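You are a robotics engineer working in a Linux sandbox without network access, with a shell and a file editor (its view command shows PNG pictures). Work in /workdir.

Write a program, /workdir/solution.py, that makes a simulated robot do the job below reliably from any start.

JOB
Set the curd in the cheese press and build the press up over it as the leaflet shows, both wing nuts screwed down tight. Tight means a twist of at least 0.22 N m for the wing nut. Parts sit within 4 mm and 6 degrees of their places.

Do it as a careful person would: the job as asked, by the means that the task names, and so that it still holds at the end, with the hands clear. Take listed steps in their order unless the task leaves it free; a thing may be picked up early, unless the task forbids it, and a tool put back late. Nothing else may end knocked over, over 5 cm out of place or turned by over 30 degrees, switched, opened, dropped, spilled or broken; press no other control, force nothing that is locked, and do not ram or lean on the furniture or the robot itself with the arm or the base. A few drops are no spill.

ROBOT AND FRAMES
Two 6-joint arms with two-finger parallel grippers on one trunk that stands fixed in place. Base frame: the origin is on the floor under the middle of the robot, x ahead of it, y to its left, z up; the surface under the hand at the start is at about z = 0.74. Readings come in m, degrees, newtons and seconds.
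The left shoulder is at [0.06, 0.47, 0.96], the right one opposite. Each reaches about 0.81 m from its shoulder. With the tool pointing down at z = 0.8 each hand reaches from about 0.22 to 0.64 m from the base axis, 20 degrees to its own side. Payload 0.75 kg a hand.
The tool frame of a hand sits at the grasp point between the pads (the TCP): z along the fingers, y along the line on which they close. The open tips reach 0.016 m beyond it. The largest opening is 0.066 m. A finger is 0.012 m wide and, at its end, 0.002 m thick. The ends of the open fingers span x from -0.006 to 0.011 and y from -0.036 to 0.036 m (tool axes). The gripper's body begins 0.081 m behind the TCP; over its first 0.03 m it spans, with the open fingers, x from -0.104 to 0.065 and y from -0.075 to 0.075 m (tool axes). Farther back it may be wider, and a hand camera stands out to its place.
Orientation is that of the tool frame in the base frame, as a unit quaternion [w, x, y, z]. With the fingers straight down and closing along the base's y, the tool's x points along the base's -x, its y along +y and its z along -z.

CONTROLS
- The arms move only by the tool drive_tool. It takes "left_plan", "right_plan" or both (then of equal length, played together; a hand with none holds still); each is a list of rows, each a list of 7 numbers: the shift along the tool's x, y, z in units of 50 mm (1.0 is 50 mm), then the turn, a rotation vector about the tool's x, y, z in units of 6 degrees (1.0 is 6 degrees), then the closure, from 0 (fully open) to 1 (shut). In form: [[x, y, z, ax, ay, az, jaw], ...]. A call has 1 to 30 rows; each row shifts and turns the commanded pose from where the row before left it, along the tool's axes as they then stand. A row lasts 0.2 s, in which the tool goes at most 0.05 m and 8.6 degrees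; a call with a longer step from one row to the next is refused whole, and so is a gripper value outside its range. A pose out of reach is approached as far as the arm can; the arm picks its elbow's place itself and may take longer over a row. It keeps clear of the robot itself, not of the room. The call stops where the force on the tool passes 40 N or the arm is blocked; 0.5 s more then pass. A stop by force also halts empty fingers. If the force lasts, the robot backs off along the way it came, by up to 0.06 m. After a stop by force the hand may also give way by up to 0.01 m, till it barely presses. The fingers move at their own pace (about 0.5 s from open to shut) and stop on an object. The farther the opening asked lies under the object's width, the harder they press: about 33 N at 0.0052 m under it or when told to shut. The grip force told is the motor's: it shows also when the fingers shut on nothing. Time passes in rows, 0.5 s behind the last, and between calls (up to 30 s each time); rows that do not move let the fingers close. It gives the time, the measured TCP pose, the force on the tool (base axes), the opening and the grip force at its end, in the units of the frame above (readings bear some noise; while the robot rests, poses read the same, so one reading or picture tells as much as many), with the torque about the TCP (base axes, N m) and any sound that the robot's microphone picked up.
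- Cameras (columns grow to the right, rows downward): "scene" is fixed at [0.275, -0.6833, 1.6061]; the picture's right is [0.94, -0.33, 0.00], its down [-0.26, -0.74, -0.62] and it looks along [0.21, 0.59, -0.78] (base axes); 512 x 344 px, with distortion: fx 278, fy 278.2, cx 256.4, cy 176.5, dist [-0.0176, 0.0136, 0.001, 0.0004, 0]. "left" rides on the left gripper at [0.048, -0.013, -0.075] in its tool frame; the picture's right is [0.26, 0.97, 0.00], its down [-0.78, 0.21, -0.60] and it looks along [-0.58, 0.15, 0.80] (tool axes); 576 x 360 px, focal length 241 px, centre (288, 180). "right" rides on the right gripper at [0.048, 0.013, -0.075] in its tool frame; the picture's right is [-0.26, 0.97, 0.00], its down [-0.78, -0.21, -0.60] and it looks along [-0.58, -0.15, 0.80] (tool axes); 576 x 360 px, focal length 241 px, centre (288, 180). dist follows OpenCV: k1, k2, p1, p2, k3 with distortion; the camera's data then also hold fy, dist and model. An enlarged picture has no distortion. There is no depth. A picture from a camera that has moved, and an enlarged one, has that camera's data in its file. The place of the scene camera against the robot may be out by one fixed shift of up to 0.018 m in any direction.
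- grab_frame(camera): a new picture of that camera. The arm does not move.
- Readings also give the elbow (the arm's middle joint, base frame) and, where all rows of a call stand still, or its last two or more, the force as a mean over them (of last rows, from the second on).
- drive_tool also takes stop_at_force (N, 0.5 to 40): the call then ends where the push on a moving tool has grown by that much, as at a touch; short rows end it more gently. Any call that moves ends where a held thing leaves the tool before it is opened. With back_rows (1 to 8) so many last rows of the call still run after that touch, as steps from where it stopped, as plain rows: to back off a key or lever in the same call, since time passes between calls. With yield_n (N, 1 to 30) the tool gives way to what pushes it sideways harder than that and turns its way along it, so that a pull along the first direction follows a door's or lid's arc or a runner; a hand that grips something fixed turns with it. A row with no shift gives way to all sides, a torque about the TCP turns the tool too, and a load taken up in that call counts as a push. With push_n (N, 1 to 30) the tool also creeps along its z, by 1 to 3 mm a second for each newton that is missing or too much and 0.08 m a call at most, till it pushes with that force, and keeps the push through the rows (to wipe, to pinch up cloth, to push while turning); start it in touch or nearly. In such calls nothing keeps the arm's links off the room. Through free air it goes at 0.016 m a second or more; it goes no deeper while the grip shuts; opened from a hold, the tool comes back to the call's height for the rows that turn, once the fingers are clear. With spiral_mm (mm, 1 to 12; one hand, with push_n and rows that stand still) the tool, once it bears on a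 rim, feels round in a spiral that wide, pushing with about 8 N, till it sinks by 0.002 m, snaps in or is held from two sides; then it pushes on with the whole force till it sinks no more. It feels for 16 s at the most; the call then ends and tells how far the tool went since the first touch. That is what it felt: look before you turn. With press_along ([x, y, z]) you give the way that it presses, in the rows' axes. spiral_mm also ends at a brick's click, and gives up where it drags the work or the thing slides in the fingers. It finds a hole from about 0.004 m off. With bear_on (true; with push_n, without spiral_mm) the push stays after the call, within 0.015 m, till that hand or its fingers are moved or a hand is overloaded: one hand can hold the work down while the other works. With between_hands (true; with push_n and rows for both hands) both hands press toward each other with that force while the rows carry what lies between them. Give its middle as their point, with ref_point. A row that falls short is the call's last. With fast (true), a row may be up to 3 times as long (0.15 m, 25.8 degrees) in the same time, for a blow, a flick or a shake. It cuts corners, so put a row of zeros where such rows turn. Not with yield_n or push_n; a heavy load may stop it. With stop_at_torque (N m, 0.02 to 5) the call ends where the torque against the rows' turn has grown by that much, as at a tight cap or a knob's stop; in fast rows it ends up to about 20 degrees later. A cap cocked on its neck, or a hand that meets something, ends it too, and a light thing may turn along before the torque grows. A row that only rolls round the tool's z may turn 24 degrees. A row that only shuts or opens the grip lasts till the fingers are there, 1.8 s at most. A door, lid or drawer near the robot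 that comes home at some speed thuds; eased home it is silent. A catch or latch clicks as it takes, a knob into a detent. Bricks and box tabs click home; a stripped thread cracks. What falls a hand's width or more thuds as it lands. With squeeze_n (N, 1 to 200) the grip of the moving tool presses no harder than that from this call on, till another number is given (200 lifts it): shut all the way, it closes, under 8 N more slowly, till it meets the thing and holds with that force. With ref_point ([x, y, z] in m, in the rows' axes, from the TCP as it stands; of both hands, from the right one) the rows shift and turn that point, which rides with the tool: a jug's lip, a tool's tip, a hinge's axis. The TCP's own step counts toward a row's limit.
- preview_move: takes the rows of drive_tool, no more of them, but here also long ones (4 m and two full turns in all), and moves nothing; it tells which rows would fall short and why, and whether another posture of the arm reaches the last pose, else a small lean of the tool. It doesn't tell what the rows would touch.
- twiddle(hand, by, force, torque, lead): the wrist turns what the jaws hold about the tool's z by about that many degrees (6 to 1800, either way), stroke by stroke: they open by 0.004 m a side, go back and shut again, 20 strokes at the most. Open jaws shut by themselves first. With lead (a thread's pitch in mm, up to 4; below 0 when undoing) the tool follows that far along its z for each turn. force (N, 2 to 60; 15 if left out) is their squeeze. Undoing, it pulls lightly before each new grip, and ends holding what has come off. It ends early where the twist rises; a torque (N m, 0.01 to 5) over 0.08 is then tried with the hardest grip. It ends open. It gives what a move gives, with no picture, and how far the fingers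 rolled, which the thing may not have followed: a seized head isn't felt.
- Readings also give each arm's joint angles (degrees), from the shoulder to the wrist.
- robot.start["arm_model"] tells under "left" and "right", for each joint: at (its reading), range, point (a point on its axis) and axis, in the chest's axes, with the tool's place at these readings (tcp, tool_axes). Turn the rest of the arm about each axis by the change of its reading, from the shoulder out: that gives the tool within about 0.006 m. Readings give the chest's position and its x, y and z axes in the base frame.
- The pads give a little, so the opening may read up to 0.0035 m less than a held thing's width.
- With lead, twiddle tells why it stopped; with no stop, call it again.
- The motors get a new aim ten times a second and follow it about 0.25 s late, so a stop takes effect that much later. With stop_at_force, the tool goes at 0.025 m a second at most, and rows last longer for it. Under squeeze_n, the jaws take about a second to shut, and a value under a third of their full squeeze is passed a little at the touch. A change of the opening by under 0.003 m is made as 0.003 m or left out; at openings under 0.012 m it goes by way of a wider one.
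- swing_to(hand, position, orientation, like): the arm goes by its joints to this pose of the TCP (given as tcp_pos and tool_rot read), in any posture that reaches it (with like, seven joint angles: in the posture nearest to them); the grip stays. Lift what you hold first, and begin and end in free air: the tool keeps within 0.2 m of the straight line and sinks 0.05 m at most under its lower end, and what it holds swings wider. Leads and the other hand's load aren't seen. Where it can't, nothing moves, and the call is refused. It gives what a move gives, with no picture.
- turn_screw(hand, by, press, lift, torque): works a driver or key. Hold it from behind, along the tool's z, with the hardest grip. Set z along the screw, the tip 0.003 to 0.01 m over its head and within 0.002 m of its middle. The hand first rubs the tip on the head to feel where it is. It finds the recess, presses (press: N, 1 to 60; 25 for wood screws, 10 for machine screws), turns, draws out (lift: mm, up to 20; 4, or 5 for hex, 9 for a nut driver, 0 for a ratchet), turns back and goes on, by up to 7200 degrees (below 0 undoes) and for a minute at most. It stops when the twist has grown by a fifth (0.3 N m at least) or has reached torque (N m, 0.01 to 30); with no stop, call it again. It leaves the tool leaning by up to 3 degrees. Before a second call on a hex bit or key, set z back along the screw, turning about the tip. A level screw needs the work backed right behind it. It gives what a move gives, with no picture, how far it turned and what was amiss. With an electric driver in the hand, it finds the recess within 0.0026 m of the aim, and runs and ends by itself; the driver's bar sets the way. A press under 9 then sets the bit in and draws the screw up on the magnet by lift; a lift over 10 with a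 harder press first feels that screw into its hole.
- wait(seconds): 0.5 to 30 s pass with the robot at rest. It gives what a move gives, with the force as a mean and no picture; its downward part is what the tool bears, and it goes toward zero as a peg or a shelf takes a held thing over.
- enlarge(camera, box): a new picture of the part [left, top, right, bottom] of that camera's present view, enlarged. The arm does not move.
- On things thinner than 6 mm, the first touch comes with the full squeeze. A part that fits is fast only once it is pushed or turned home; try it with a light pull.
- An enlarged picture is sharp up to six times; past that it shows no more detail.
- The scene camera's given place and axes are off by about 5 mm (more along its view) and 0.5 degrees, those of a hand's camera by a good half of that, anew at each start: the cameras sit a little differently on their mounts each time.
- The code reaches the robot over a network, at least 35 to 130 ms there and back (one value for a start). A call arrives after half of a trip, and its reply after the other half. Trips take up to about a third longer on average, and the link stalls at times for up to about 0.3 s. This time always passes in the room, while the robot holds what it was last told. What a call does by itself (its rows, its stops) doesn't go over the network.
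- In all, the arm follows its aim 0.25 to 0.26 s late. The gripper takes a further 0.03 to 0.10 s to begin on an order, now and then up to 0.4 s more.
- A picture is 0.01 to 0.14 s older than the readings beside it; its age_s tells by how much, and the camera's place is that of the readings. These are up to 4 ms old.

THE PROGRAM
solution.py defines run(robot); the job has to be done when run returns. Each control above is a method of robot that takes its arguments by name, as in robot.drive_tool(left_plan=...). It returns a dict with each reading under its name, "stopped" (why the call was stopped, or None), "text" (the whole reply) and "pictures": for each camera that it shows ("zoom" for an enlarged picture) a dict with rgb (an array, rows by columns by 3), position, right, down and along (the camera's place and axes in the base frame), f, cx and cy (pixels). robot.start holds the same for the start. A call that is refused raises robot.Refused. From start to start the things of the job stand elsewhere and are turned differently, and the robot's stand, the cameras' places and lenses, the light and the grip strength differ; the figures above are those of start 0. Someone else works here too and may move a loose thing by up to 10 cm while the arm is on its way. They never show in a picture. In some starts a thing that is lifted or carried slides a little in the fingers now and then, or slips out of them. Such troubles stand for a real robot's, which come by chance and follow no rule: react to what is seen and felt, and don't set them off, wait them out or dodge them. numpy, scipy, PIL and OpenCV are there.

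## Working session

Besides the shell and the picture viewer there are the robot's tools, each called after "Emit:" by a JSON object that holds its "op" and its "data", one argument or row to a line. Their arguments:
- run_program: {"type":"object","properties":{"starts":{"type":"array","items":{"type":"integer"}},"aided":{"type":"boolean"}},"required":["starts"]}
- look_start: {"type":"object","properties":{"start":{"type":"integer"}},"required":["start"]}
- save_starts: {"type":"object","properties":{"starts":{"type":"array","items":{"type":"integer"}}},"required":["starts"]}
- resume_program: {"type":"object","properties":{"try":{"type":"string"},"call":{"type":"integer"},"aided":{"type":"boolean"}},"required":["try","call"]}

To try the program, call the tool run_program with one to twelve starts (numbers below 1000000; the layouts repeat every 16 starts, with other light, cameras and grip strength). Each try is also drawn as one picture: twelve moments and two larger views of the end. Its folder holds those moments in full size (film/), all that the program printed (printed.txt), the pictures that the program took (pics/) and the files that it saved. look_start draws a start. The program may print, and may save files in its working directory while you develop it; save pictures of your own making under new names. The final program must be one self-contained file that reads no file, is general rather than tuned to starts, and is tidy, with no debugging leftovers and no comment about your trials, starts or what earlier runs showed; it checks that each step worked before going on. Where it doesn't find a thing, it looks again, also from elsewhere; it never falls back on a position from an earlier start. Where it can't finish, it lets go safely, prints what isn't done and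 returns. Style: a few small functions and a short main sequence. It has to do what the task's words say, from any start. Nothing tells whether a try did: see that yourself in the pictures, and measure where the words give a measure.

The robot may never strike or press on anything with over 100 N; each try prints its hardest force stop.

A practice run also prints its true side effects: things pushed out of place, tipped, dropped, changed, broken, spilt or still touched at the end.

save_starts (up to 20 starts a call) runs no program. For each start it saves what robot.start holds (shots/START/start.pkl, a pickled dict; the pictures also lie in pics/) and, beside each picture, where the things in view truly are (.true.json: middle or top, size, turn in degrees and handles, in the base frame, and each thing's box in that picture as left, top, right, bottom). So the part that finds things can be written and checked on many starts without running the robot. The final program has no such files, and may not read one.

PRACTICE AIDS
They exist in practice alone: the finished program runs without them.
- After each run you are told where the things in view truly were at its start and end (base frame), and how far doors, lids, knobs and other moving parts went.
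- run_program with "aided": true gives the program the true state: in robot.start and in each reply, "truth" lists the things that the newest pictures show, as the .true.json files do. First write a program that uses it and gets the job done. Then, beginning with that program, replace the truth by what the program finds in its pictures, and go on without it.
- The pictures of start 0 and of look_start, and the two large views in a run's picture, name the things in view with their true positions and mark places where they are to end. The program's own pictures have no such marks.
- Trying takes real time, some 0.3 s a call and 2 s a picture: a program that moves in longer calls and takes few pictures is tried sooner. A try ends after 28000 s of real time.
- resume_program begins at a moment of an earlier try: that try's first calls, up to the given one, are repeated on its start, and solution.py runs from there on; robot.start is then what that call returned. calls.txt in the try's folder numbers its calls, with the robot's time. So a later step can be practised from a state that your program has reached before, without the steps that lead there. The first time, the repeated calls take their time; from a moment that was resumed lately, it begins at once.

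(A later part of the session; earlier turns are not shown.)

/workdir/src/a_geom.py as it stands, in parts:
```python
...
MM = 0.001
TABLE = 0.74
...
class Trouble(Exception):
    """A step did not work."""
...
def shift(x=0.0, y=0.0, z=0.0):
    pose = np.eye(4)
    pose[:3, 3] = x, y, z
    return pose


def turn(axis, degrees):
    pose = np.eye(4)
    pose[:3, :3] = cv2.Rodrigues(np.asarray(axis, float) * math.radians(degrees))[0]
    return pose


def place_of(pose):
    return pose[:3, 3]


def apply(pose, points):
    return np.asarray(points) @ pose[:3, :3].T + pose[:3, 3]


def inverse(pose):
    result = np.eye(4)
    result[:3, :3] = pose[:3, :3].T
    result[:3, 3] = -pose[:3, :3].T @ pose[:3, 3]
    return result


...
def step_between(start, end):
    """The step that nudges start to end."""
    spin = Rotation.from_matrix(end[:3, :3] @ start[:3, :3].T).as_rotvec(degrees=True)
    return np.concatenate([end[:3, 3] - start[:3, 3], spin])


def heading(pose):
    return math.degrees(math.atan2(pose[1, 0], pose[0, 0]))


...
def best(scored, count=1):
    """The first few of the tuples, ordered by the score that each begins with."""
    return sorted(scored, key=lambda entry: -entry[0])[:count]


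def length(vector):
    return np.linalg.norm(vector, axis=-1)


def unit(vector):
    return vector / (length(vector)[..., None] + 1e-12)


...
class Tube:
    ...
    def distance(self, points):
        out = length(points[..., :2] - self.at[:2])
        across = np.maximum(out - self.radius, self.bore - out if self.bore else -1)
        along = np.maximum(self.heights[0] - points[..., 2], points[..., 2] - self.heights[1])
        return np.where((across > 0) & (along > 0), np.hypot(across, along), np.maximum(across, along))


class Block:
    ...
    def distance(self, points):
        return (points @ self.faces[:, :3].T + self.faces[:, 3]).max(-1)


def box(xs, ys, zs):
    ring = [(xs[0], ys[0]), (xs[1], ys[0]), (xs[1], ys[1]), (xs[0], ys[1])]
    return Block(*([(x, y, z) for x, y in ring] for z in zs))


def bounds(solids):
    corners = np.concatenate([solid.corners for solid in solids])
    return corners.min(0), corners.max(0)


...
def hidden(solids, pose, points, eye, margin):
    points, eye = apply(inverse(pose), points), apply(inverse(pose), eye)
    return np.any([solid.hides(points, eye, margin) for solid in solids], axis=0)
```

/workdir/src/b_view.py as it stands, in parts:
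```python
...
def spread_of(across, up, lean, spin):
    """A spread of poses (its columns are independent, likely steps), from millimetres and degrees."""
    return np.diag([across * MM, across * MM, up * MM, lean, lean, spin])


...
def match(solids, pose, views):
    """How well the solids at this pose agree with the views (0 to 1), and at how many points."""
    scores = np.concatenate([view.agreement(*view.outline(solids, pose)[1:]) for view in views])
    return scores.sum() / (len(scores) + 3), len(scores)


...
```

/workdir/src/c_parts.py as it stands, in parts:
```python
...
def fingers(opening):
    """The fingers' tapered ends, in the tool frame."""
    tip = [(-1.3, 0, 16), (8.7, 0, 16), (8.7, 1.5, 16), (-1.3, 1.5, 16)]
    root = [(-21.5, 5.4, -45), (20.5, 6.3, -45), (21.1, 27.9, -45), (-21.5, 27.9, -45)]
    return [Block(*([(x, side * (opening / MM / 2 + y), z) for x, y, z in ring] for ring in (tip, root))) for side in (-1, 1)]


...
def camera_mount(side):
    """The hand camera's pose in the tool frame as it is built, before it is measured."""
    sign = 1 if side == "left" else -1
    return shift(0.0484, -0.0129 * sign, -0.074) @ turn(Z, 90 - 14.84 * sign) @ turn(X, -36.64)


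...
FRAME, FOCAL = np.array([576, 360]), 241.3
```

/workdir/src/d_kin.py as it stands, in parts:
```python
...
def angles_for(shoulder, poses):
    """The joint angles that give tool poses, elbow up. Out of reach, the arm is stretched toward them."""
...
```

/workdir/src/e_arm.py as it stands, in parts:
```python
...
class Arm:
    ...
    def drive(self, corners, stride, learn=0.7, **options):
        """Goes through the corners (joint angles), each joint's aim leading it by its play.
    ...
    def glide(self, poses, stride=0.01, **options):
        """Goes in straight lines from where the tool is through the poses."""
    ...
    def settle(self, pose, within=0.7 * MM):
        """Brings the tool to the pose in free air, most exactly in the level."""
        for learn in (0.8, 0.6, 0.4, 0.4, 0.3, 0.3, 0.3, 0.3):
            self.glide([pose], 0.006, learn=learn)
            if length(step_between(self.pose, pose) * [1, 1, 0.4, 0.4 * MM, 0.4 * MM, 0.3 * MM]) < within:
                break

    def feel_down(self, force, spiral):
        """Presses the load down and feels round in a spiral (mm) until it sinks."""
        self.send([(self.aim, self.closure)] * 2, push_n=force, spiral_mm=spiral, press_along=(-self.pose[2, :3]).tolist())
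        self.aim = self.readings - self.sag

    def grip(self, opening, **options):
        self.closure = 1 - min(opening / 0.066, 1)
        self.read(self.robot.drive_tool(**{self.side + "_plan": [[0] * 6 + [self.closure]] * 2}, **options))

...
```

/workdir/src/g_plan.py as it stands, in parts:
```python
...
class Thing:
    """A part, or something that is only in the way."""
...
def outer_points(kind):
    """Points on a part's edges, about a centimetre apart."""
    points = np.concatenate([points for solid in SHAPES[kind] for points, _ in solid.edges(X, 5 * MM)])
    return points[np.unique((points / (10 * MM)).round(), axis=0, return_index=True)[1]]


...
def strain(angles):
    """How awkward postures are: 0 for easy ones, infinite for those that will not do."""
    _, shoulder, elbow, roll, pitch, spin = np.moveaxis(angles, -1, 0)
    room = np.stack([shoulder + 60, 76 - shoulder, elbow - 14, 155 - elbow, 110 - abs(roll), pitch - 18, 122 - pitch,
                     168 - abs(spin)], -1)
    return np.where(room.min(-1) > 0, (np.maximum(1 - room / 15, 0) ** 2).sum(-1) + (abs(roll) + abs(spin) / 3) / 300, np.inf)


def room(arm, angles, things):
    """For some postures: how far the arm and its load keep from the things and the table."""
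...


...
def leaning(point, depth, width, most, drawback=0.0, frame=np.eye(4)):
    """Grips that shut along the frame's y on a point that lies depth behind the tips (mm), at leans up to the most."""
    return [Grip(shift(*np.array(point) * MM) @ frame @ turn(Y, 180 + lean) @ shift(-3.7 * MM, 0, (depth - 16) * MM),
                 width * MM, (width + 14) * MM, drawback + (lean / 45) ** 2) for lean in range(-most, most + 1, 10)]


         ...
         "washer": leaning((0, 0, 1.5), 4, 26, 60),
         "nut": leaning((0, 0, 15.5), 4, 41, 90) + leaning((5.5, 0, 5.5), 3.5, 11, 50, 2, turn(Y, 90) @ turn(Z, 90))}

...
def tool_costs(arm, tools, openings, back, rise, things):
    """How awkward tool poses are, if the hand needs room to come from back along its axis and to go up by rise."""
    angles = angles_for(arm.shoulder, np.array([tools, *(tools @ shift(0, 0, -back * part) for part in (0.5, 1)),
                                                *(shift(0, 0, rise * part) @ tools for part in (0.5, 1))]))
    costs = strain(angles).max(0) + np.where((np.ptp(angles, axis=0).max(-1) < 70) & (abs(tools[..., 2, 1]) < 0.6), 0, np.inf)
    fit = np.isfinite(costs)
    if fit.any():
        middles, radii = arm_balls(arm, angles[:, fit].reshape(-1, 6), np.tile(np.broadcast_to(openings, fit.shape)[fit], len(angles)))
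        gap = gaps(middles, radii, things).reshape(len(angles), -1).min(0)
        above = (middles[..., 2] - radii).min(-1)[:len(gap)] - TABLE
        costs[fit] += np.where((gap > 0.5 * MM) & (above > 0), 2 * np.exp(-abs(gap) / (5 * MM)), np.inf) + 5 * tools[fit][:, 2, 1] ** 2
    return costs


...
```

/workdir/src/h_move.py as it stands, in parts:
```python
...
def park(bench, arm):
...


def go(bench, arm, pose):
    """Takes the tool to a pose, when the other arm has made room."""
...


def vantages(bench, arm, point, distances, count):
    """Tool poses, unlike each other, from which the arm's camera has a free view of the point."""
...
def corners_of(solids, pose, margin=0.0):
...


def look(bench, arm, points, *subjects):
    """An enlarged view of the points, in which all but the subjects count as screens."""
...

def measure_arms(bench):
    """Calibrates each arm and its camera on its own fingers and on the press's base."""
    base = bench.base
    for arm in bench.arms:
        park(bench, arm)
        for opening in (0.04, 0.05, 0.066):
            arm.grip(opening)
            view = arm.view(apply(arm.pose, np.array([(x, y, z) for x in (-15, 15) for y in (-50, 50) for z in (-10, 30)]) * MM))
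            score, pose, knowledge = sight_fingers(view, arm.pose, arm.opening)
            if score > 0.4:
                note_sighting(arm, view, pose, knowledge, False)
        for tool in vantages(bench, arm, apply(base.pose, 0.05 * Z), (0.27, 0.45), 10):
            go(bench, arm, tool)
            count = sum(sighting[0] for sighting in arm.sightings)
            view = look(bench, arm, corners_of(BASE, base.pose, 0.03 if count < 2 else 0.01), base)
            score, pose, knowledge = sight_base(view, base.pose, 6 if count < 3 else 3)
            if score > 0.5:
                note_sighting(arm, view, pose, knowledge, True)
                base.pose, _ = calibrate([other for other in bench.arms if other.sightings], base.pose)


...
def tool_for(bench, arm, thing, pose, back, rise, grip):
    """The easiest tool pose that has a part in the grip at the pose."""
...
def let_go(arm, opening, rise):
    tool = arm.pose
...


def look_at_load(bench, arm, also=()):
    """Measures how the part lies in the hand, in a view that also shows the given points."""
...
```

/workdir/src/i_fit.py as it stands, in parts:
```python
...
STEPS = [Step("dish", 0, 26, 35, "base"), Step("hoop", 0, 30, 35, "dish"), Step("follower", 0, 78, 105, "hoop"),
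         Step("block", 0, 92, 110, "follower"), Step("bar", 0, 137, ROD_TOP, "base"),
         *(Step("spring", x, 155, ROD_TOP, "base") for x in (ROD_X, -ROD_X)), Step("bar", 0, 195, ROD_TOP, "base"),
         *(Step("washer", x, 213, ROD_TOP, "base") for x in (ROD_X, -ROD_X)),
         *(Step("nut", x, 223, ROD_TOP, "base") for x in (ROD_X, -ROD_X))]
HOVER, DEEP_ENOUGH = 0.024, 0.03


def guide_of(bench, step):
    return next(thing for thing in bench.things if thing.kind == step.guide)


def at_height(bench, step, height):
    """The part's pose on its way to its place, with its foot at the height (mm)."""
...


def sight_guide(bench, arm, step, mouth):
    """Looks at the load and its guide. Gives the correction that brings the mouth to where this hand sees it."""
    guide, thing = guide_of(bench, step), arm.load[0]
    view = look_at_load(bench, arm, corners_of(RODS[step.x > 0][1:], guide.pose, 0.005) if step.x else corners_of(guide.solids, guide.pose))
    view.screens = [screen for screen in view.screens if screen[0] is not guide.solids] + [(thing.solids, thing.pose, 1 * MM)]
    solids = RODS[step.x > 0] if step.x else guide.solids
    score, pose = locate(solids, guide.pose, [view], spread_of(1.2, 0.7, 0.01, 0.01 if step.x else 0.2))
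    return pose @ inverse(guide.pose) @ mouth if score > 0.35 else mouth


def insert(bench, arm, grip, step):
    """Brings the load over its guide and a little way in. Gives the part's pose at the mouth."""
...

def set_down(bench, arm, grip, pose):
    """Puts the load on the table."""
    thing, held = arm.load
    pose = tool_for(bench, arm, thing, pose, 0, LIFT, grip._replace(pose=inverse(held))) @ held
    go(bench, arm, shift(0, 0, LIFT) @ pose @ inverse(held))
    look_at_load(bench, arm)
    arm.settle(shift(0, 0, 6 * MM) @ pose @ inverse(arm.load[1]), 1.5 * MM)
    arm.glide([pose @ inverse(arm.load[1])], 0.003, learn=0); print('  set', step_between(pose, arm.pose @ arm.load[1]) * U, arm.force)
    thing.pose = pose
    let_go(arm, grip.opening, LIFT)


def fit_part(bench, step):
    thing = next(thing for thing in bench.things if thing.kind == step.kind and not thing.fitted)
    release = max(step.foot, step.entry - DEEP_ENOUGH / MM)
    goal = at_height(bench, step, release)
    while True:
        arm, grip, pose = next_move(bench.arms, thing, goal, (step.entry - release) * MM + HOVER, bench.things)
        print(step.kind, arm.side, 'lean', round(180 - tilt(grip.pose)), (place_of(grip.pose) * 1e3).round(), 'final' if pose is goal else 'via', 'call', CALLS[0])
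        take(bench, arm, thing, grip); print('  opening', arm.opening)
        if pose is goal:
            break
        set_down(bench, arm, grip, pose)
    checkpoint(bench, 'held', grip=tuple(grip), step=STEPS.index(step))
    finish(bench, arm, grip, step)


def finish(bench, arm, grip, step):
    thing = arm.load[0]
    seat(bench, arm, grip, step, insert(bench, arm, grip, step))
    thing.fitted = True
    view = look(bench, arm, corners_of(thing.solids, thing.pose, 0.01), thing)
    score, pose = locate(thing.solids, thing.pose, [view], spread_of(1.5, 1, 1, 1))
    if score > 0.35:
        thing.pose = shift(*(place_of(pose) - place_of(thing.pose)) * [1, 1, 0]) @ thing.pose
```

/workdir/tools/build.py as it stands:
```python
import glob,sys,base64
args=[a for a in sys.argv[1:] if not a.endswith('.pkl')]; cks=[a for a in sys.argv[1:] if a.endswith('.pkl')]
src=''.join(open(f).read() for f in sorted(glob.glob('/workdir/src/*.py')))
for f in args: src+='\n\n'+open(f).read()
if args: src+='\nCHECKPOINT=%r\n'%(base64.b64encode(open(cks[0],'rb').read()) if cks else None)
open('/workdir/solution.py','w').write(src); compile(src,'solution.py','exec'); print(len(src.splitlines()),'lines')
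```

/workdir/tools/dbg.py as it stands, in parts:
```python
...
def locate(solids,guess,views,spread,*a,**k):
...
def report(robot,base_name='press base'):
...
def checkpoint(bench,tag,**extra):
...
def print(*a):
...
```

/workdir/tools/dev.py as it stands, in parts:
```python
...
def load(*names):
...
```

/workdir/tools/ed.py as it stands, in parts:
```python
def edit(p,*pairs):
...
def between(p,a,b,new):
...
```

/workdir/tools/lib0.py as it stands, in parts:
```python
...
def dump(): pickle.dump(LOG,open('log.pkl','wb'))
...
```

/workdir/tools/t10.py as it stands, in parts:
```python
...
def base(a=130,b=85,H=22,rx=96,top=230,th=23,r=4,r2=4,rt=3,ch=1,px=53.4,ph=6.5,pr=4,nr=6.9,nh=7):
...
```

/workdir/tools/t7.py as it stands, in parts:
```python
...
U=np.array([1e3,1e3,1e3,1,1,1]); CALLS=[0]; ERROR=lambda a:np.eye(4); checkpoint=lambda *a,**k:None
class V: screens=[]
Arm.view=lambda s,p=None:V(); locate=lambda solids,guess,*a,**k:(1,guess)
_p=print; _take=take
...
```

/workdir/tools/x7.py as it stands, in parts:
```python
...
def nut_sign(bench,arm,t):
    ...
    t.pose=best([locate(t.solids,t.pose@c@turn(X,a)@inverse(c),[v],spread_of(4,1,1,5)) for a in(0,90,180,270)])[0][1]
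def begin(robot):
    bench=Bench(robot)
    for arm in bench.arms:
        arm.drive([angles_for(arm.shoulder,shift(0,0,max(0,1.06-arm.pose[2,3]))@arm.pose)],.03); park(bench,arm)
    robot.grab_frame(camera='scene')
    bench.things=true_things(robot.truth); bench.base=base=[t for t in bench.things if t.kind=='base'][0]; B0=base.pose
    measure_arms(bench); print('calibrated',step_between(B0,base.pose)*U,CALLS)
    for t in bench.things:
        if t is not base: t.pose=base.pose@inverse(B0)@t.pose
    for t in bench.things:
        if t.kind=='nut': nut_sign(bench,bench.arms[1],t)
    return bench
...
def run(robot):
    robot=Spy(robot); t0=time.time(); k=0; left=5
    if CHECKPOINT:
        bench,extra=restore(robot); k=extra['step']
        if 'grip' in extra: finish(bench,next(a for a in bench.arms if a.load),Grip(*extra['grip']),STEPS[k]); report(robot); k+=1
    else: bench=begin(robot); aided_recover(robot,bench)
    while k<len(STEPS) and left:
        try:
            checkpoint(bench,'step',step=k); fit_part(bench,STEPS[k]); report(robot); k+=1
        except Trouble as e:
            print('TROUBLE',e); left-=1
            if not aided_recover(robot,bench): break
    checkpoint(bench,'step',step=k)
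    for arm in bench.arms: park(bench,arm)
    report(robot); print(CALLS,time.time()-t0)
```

View /workdir/pics/m.png

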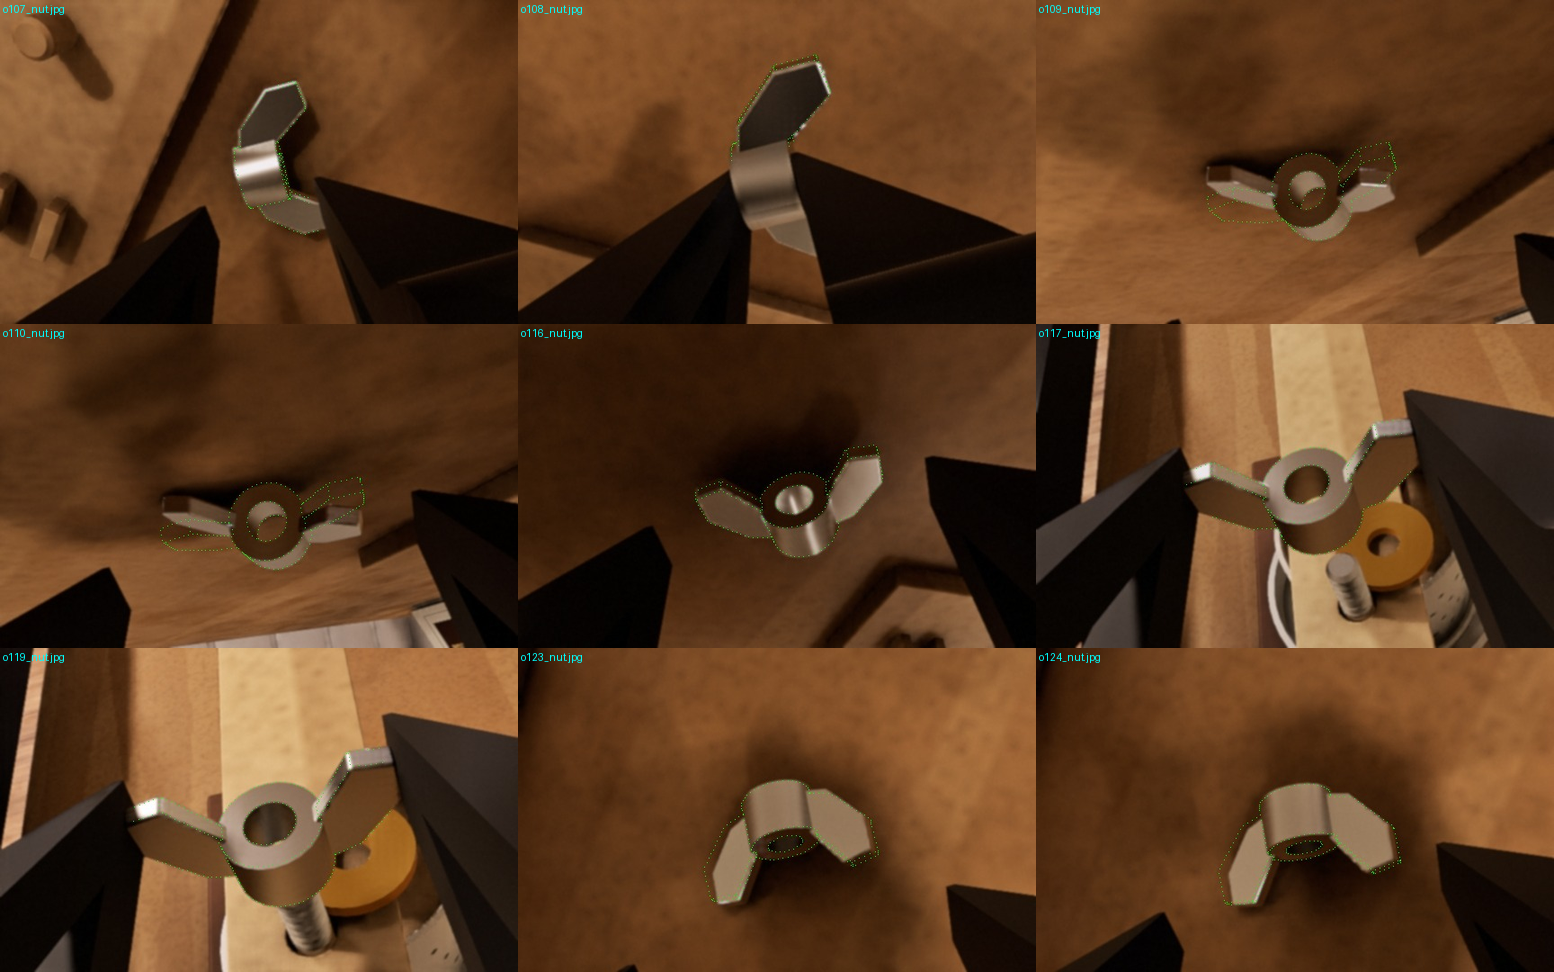

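```bash
cd /workdir/tools
python3 - <<'E'
from ed import *
between('src/e_arm.py','    def feel_down','    def grip','')
edit('src/h_move.py',('''def measure_arms(bench):''','''def about_middle(thing, motion):
    """The part's pose after a motion in its own axes, about its middle."""
    middle = shift(*np.mean(bounds(thing.solids), axis=0))
    return thing.pose @ middle @ motion @ inverse(middle)


def examine(bench, thing):
    """Measures a loose part from two sides, close up. Gives its match."""
    low, high = bounds(thing.solids)
    middle, near = apply(thing.pose, (low + high) / 2), 0.15 + 0.5 * length(high - low)
    arms = sorted(bench.arms, key=lambda arm: length(arm.shoulder - middle))
    views = []
    for arm, tool in itertools.islice(((arm, tool) for arm in arms for tool in vantages(bench, arm, middle, (near, near + 0.1), 2)), 2):
        go(bench, arm, tool)
        views.append(look(bench, arm, corners_of(thing.solids, thing.pose, 0.015), thing))
    rolls = (-20, 0, 20) if thing.kind == "nut" else (0,)
    fits = [locate(thing.solids, about_middle(thing, turn(Z, roll)), views, spread_of(4, 2, 5, 6)) for roll in rolls if views]
    score, thing.pose = best([(0, thing.pose), *fits])[0]
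    return score


def measure_arms(bench):'''))
edit('src/g_plan.py',('''         "nut": leaning((0, 0, 15.5), 4, 41, 90) + leaning((5.5, 0, 5.5), 3.5, 11, 50, 2, turn(Y, 90) @ turn(Z, 90))}''',
'''         "nut": [*leaning((0, 0, 15.5), 4, 41, 90), *leaning((0, 0, 15.5), 1.5, 41, 90, 2),
                 *leaning((5.5, 0, 5.5), 3.5, 11, 50, 2, turn(Y, 90) @ turn(Z, 90))]}'''),
('(above > 0)','(above > -1.5 * MM)'),('''2 * np.exp(-abs(gap) / (5 * MM)), np.inf) + 5 * tools[fit][:, 2, 1] ** 2''','''2 * np.exp(-abs(gap) / (5 * MM)), np.inf)
        costs[fit] += np.maximum(1 - above / MM, 0) + 5 * tools[fit][:, 2, 1] ** 2'''),
('(width + 14) * MM','(width + 12) * MM'))
between('src/i_fit.py','HOVER, DEEP','def guide_of','''HOVER, PECK, LEDGE = 0.024, 0.007, 206


''')
between('src/i_fit.py','def sight_guide','def set_down','''def peephole(bench, arm, tool, points):
    """A pose somewhat above the tool's, from which the camera looks down on the points past the load and the fingers."""
    thing, held = arm.load
    across = (0, -0.02, 0.02, -0.04, 0.04)
    poses = np.array([shift(*by) @ tool for by in itertools.product(across, across, (HOVER, 0.045, 0.065))])
    angles = angles_for(arm.shoulder, poses)
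    costs = 0.2 * strain(angles) + np.where(room(arm, angles, bench.things) > 0.01, 0, np.inf)
    costs += 8 * length(poses[:, :3, 3] - place_of(tool))
    for index, pose in enumerate(poses):
        camera = pose @ camera_mount(arm.side)
        eye, local = place_of(camera), apply(inverse(camera), points)
        seen = (abs(FOCAL * local[:, :2]) < 0.45 * FRAME * local[:, 2:]).all(1)
        seen &= ~hidden(thing.solids, pose @ held, points, eye, 3 * MM) & ~hidden(fingers(arm.opening), pose, points, eye, 3 * MM)
        costs[index] -= 3 * seen.mean() + unit(eye - points.mean(0))[2]
    return poses[costs.argmin()]


def find_mouth(bench, arm, grip, step):
    """Brings the load near its guide and looks at both. Gives the part's pose where it is to meet the guide."""
    (thing, held), guide = arm.load, guide_of(bench, step)
    mouth = tool_for(bench, arm, thing, at_height(bench, step, step.entry), 0, HOVER, grip._replace(pose=inverse(held))) @ held
    points = apply(guide.pose, outer_points(guide.kind))
    apart = np.min([solid.distance(apply(inverse(mouth), points)) for solid in thing.solids], axis=0)
    points = points[apart < 0.02]
    go(bench, arm, peephole(bench, arm, mouth @ inverse(held), points))
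    look_at_load(bench, arm)
    view = look(bench, arm, np.r_[points + 8 * MM, points - 8 * MM], guide)
    score, pose = locate(guide.solids, guide.pose, [view], spread_of(2, 0.5, 0.01, 0.01 if step.x else 0.3))
    if score < 0.3:
        raise Trouble(f"the {guide.kind} is not where it was")
    return pose @ inverse(guide.pose) @ mouth


def sink(bench, arm, pose):
    """Lowers the load to a pose. Gives how far its highest corner stays above that."""
    thing, held = arm.load
    arm.glide([pose @ inverse(held)], 0.004, learn=0)
    look_at_load(bench, arm); print('  sink', round((pose[2, 3] - TABLE) * 1e3), step_between(pose, thing.pose) * U, arm.force, 'call', CALLS[0])
    return (corners_of(thing.solids, thing.pose) - corners_of(thing.solids, pose))[:, 2].max()


def work_in(bench, arm, mouth):
    """Pecks at the likeliest spots round the mouth until the load sinks in. Gives the mouth where it turned out to be."""
    thing, grid = arm.load[0], np.arange(-4, 4.1, 0.2) * MM
    offsets = np.stack(np.meshgrid(grid, grid), -1)
    belief = np.exp(-0.5 * (length(offsets) / (1.2 * MM)) ** 2)
    for _ in range(16):
        aim = shift(*offsets.reshape(-1, 2)[ndimage.gaussian_filter(belief, 3).argmax()]) @ mouth
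        arm.settle(shift(0, 0, 3 * MM) @ aim @ inverse(arm.load[1]))
        stuck = sink(bench, arm, shift(0, 0, -PECK) @ aim) > PECK - 2 * MM
        tried = (place_of(thing.pose) - place_of(mouth))[:2]
        if not stuck:
            return shift(*tried) @ mouth
        belief *= 1 - 0.85 * np.exp(-(length(offsets - tried) / MM) ** 4)
    raise Trouble(f"the {thing.kind} did not go in")


def seat(bench, arm, grip, step):
    """Works the load onto its guide, lowers it as far as it goes freely and the hand has room, and lets it go."""
    thing = arm.load[0]
    mouth, height = find_mouth(bench, arm, grip, step), step.entry
    arm.glide([shift(0, 0, HOVER) @ mouth @ inverse(arm.load[1])])
    if step.entry - step.foot > 10:
        mouth, height = work_in(bench, arm, mouth), step.entry - PECK / MM
    else:
        arm.settle(shift(0, 0, 3 * MM) @ mouth @ inverse(arm.load[1]))
    if step.foot < LEDGE < step.entry:
        down = shift(0, 0, (LEDGE - step.entry) * MM)
        mouth, height = inverse(down) @ work_in(bench, arm, down @ mouth), LEDGE - PECK / MM
    others = [other for other in bench.things if other is not thing]
    for height in np.linspace(height, step.foot, int((height - step.foot) / 18) + 2)[1:]:
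        pose = shift(0, 0, (height - step.entry) * MM) @ mouth
        if not np.isfinite(tool_costs(arm, (pose @ inverse(arm.load[1]))[None], grip.opening, 0, 0, others)[0]):
            print('  no room'); break
        if sink(bench, arm, pose) > PECK:
            break
    rise = place_of(mouth)[2] - place_of(thing.pose)[2] + HOVER
    thing.pose = shift(0, 0, (step.foot - step.entry) * MM) @ mouth
    let_go(arm, grip.opening, rise)


''')
edit('src/i_fit.py',('''    release = max(step.foot, step.entry - DEEP_ENOUGH / MM)
''','''    release = max(step.foot, min(step.entry, LEDGE) - PECK / MM)
'''),('''    while True:
''','''    while True:
        if examine(bench, thing) < 0.35:
            raise Trouble(f"the {thing.kind} is not where it was")
        print('  examined', place_of(thing.pose) * 1e3, thing.pose[2, :3])
'''),('seat(bench, arm, grip, step, insert(bench, arm, grip, step))','seat(bench, arm, grip, step)'))
E
cat > /workdir/src/j_nuts.py <<'E'


# ---------------------------------------------------------------- screwing the nuts down

# The half-open fingers push the wings round like a pin spanner. The twist read includes up to 0.2 N m of friction.
SPANNER, CLEAR_OF_WINGS, WING_LEAD, STROKE_END, TWIST_READ = 0.024, 0.056, 31, 120, 0.7


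def bearing(arm, point):
    x, y, _ = point - arm.shoulder
    return math.degrees(math.atan2(y, x))


def spanner_pose(arm, foot, lean, spin):
    """The tool's pose with its fingertips on either side of a nut's hub."""
    return (shift(*foot + 16 * MM * Z) @ turn(Z, bearing(arm, foot)) @ turn(Y, 180 - lean) @ turn(Z, spin)
            @ shift(-2.7 * MM, 0, -7 * MM))


def spanner_arm(arms, foot):
    """The arm that reaches a nut with the least lean, and that lean; None if none does."""
    for lean, arm in itertools.product((0, 4, 8, 12, 15), arms):
        if angles_for(arm.shoulder, spanner_pose(arm, foot, lean, 0))[2] > 28:
            return arm, lean
    return None


def look_at_nut(bench, arm, nut):
    view = look(bench, arm, corners_of(nut.solids, nut.pose, 0.01), nut, bench.base)
    score, pose = best([locate(nut.solids, nut.pose @ turn(Z, angle), [view], spread_of(1, 1.5, 0.3, 8)) for angle in (0, -15, 15)])[0]
    if score < 0.3:
        raise Trouble("a nut is not to be seen on its rod")
    nut.pose = shift(*place_of(pose)) @ turn(Z, heading(pose))


def twist_home(arm):
    """Leans on the wings a little harder each time. Tells whether the nut stood the whole twist."""
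    for lead in (1, 1.3, 1.6, 1.6, 1.9, 1.9, 2.2, 2.2):
        arm.drive([arm.angles + [0, 0, 0, 0, 0, lead]], 0.02, learn=0); print('    twist', lead, arm.angles[5], arm.torque, arm.force, arm.opening)
        if -arm.torque[2] * TORQUE_SIGN > TWIST_READ:
            return True
    return False


TORQUE_SIGN = -1


def screw_down(bench, nut):
    """Turns a nut, half a turn at a stroke, until it is tight."""
    reach = spanner_arm(bench.arms, place_of(nut.pose))
    if not reach:
        raise Trouble("a nut is out of reach")
    arm, lean = reach
    arm.grip(CLEAR_OF_WINGS)
    go(bench, arm, shift(0, 0, 0.03) @ spanner_pose(arm, place_of(nut.pose), lean, 0))
    tight = False
    for stroke in range(26):
        look_at_nut(bench, arm, nut)
        foot = place_of(nut.pose); print('  stroke', stroke, arm.side, lean, 'foot', (foot - [0, 0, TABLE]) * 1e3, round(heading(nut.pose)))
        if tight:
            break
        start = (bearing(arm, foot) - heading(nut.pose) - 70 + 160) % 180 - 160
        poses = np.array([spanner_pose(arm, foot, lean, spin) for spin in np.linspace(start, STROKE_END, 16)])
        arm.drive(angles_for(arm.shoulder, poses[:1]), 0.03)
        arm.settle(poses[0], 1.2 * MM)
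        arm.grip(SPANNER)
        tight = not arm.glide(poses[1:], learn=0, stop_at_torque=0.15) and twist_home(arm)
        nut.pose = shift(*foot) @ turn(Z, bearing(arm, foot) - arm.angles[5] - WING_LEAD)
        arm.drive([arm.angles - [0, 0, 0, 0, 0, 12]], 0.02, learn=0)
        arm.grip(CLEAR_OF_WINGS)
    arm.glide([shift(0, 0, 0.035) @ arm.pose])
    if not tight or foot[2] > TABLE + 219 * MM:
        raise Trouble("a nut did not go down tight")
E
cd /workdir; python3 - <<'E'
import sys; sys.path.insert(0,'tools')
from ed import *
edit('tools/x7.py',('''    checkpoint(bench,'step',step=k)
    for arm''','''    checkpoint(bench,'step',step=k)
    try:
        nuts=[t for t in bench.things if t.kind=='nut' and t.fitted]
        for nut in nuts+nuts[:1]: screw_down(bench,nut); report(robot)
    except Trouble as e: print('TROUBLE',e)
    for arm'''),('''        try:
            checkpoint(bench,'step',step=k); fit''','''        try:
            if not any(t.kind==STEPS[k].kind and not t.fitted for t in bench.things): raise Trouble('no '+STEPS[k].kind)
            checkpoint(bench,'step',step=k); fit'''),
('''    for t in bench.things:
        if t.kind=='nut': nut_sign(bench,bench.arms[1],t)
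''','''    for t in bench.things:
        if t.kind=='nut': nut_sign(bench,bench.arms[1],t)
    survey_shots(robot,bench)
'''),('def begin(robot):','''def survey_shots(robot,bench):
    shots=[]; slab=Thing('board',shift(0,0,TABLE)); slab.solids=[box((200,900),(-700,700),(0,85))]; bench.things.append(slab)
    for arm in bench.arms:
        sign=1 if arm.side=='left' else -1
        for x,y in((.3,.5),(.55,.5),(.55,.3),(.3,.3),(.3,.1),(.58,.1)):
            p=np.array([x,sign*y,TABLE]); keep=bench.things; bench.things=[t for t in keep if t is not slab]
            T=[t for t in vantages(bench,arm,p,(.3,.38),4) if room(arm,angles_for(arm.shoulder,t[None]),[slab])[0]>.02][:2]; bench.things=keep
            for tool in T:
                try: go(bench,arm,tool)
                except Trouble as e: print(e); continue
                v=arm.view(p+np.array([(a,b,0) for a in(-.13,.13) for b in(-.13,.13)])); shots.append(dict(pic=LAST['reply']['pictures']['zoom'],camera=v.camera,tool=arm.pose,opening=arm.opening,aim=p))
    bench.things.remove(slab)
    for arm in bench.arms: park(bench,arm)
    scene=robot.grab_frame(camera='scene')['pictures']['scene']
    pickle.dump(dict(shots=shots,scene=scene,truth=robot.truth,base=bench.base.pose),open('survey.pkl','wb'))
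def begin(robot):'''),("k=0; left=5","k=0; left=8"))
edit('tools/t7.py',('class V: screens=[]','class V: screens=[]\nexamine=lambda *a:1'))
E
python3 tools/build.py tools/aid.py tools/dbg.py tools/x7.py; cd tools;  (OMP_NUM_THREADS=1 python3 t7.py 0 1 2 3 4 5 6 7 &  OMP_NUM_THREADS=1 python3 t7.py 8 9 10 11 12 13 14 15; wait)
```

```text
1268 lines
0: dish:L0 hoop:L30 follower:L20 block:R10 bar:X(to its place) spring:R10 spring:R40 bar:R10 washer:R0 washer:R40 nut:X(to its place) nut:R50  156 939 20
8: dish:L0 hoop:L40 follower:L20 block:L0 bar:R30 spring:R30 spring:R50 bar:R30 washer:R10 washer:X(to its place) nut:R90 R40 nut:R90 R60  197 1180 23
1: dish:L10 hoop:L20 follower:L20 block:L20 bar:X(to its place) spring:R30 spring:L30 bar:R10 washer:R0 washer:R20 nut:R80 nut:R40  174 1052 10
9: dish:L10 hoop:L10 follower:L20 block:L30 bar:X(to its place) spring:R0 spring:R20 bar:R10 washer:R0 washer:R10 nut:R90 R50 nut:R90 R50  196 1151 19
2: dish:L10 hoop:L10 follower:L20 block:L20 bar:R30 spring:L20 spring:R10 bar:R20 washer:R50 washer:R10 nut:R90 R60 nut:R90 R40  214 1270 22
10: dish:L0 hoop:L40 follower:L0 block:L10 bar:R10 spring:R10 spring:R40 bar:R10 washer:R0 washer:R30 nut:R50 nut:X(to its place)  174 995 16
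11: dish:L10 hoop:L20 follower:L20 block:L30 bar:R10 spring:R0 bar:R0 washer:R0 washer:R0 nut:R50 nut:R50  171 969 8
3: dish:L0 hoop:L0 follower:L0 block:L0 bar:R20 spring:R20 spring:L0 bar:R20 washer:R0 washer:R50 nut:R90 R40 nut:R90 R50  213 1244 21
12: dish:L20 hoop:L20 follower:L30 block:L30 bar:R0 L40 spring:R0 L50 bar:R50 washer:X(to its place) washer:R30 nut:X(to its place) nut:R50  167 1045 16
4: dish:L0 hoop:L40 follower:L10 block:L0 bar:R20 spring:R0 spring:X(to its place) bar:R20 washer:R10 washer:R40 nut:R50 nut:X(to its place)  154 915 14
13: dish:L0 hoop:L20 follower:L10 block:L10 bar:R10 spring:L20 spring:R20 bar:R10 washer:R30 washer:R0 nut:L50  176 1022 10
5: dish:L0 hoop:L0 follower:L10 block:L10 bar:R30 spring:R10 spring:R50 bar:R20 washer:R0 washer:R50 nut:R90 R40 nut:R50  202 1247 21
14: dish:L0 hoop:L0 follower:L10 block:L10 bar:X(to its place) spring:L40 spring:L0 bar:X(to its place) washer:X(to its place) washer:X(to its place) nut:R90 L50 nut:R90 L60  153 899 23
6: dish:L0 hoop:L10 follower:L10 block:L20 bar:R20 spring:R0 bar:R20 washer:R0 washer:R40 nut:R40 nut:R90 R40  182 1105 13
15: dish:L10 hoop:L40 follower:L20 block:L20 bar:R30 spring:R10 spring:R50 bar:R30 washer:R10 washer:X(to its place) nut:R90 R40 nut:R60  188 1150 17
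7: dish:L0 hoop:L40 follower:L10 block:L10 bar:R30 spring:R20 spring:R30 L0 bar:R40 washer:R20 washer:X(to its place) nut:R40  174 1045 17
```

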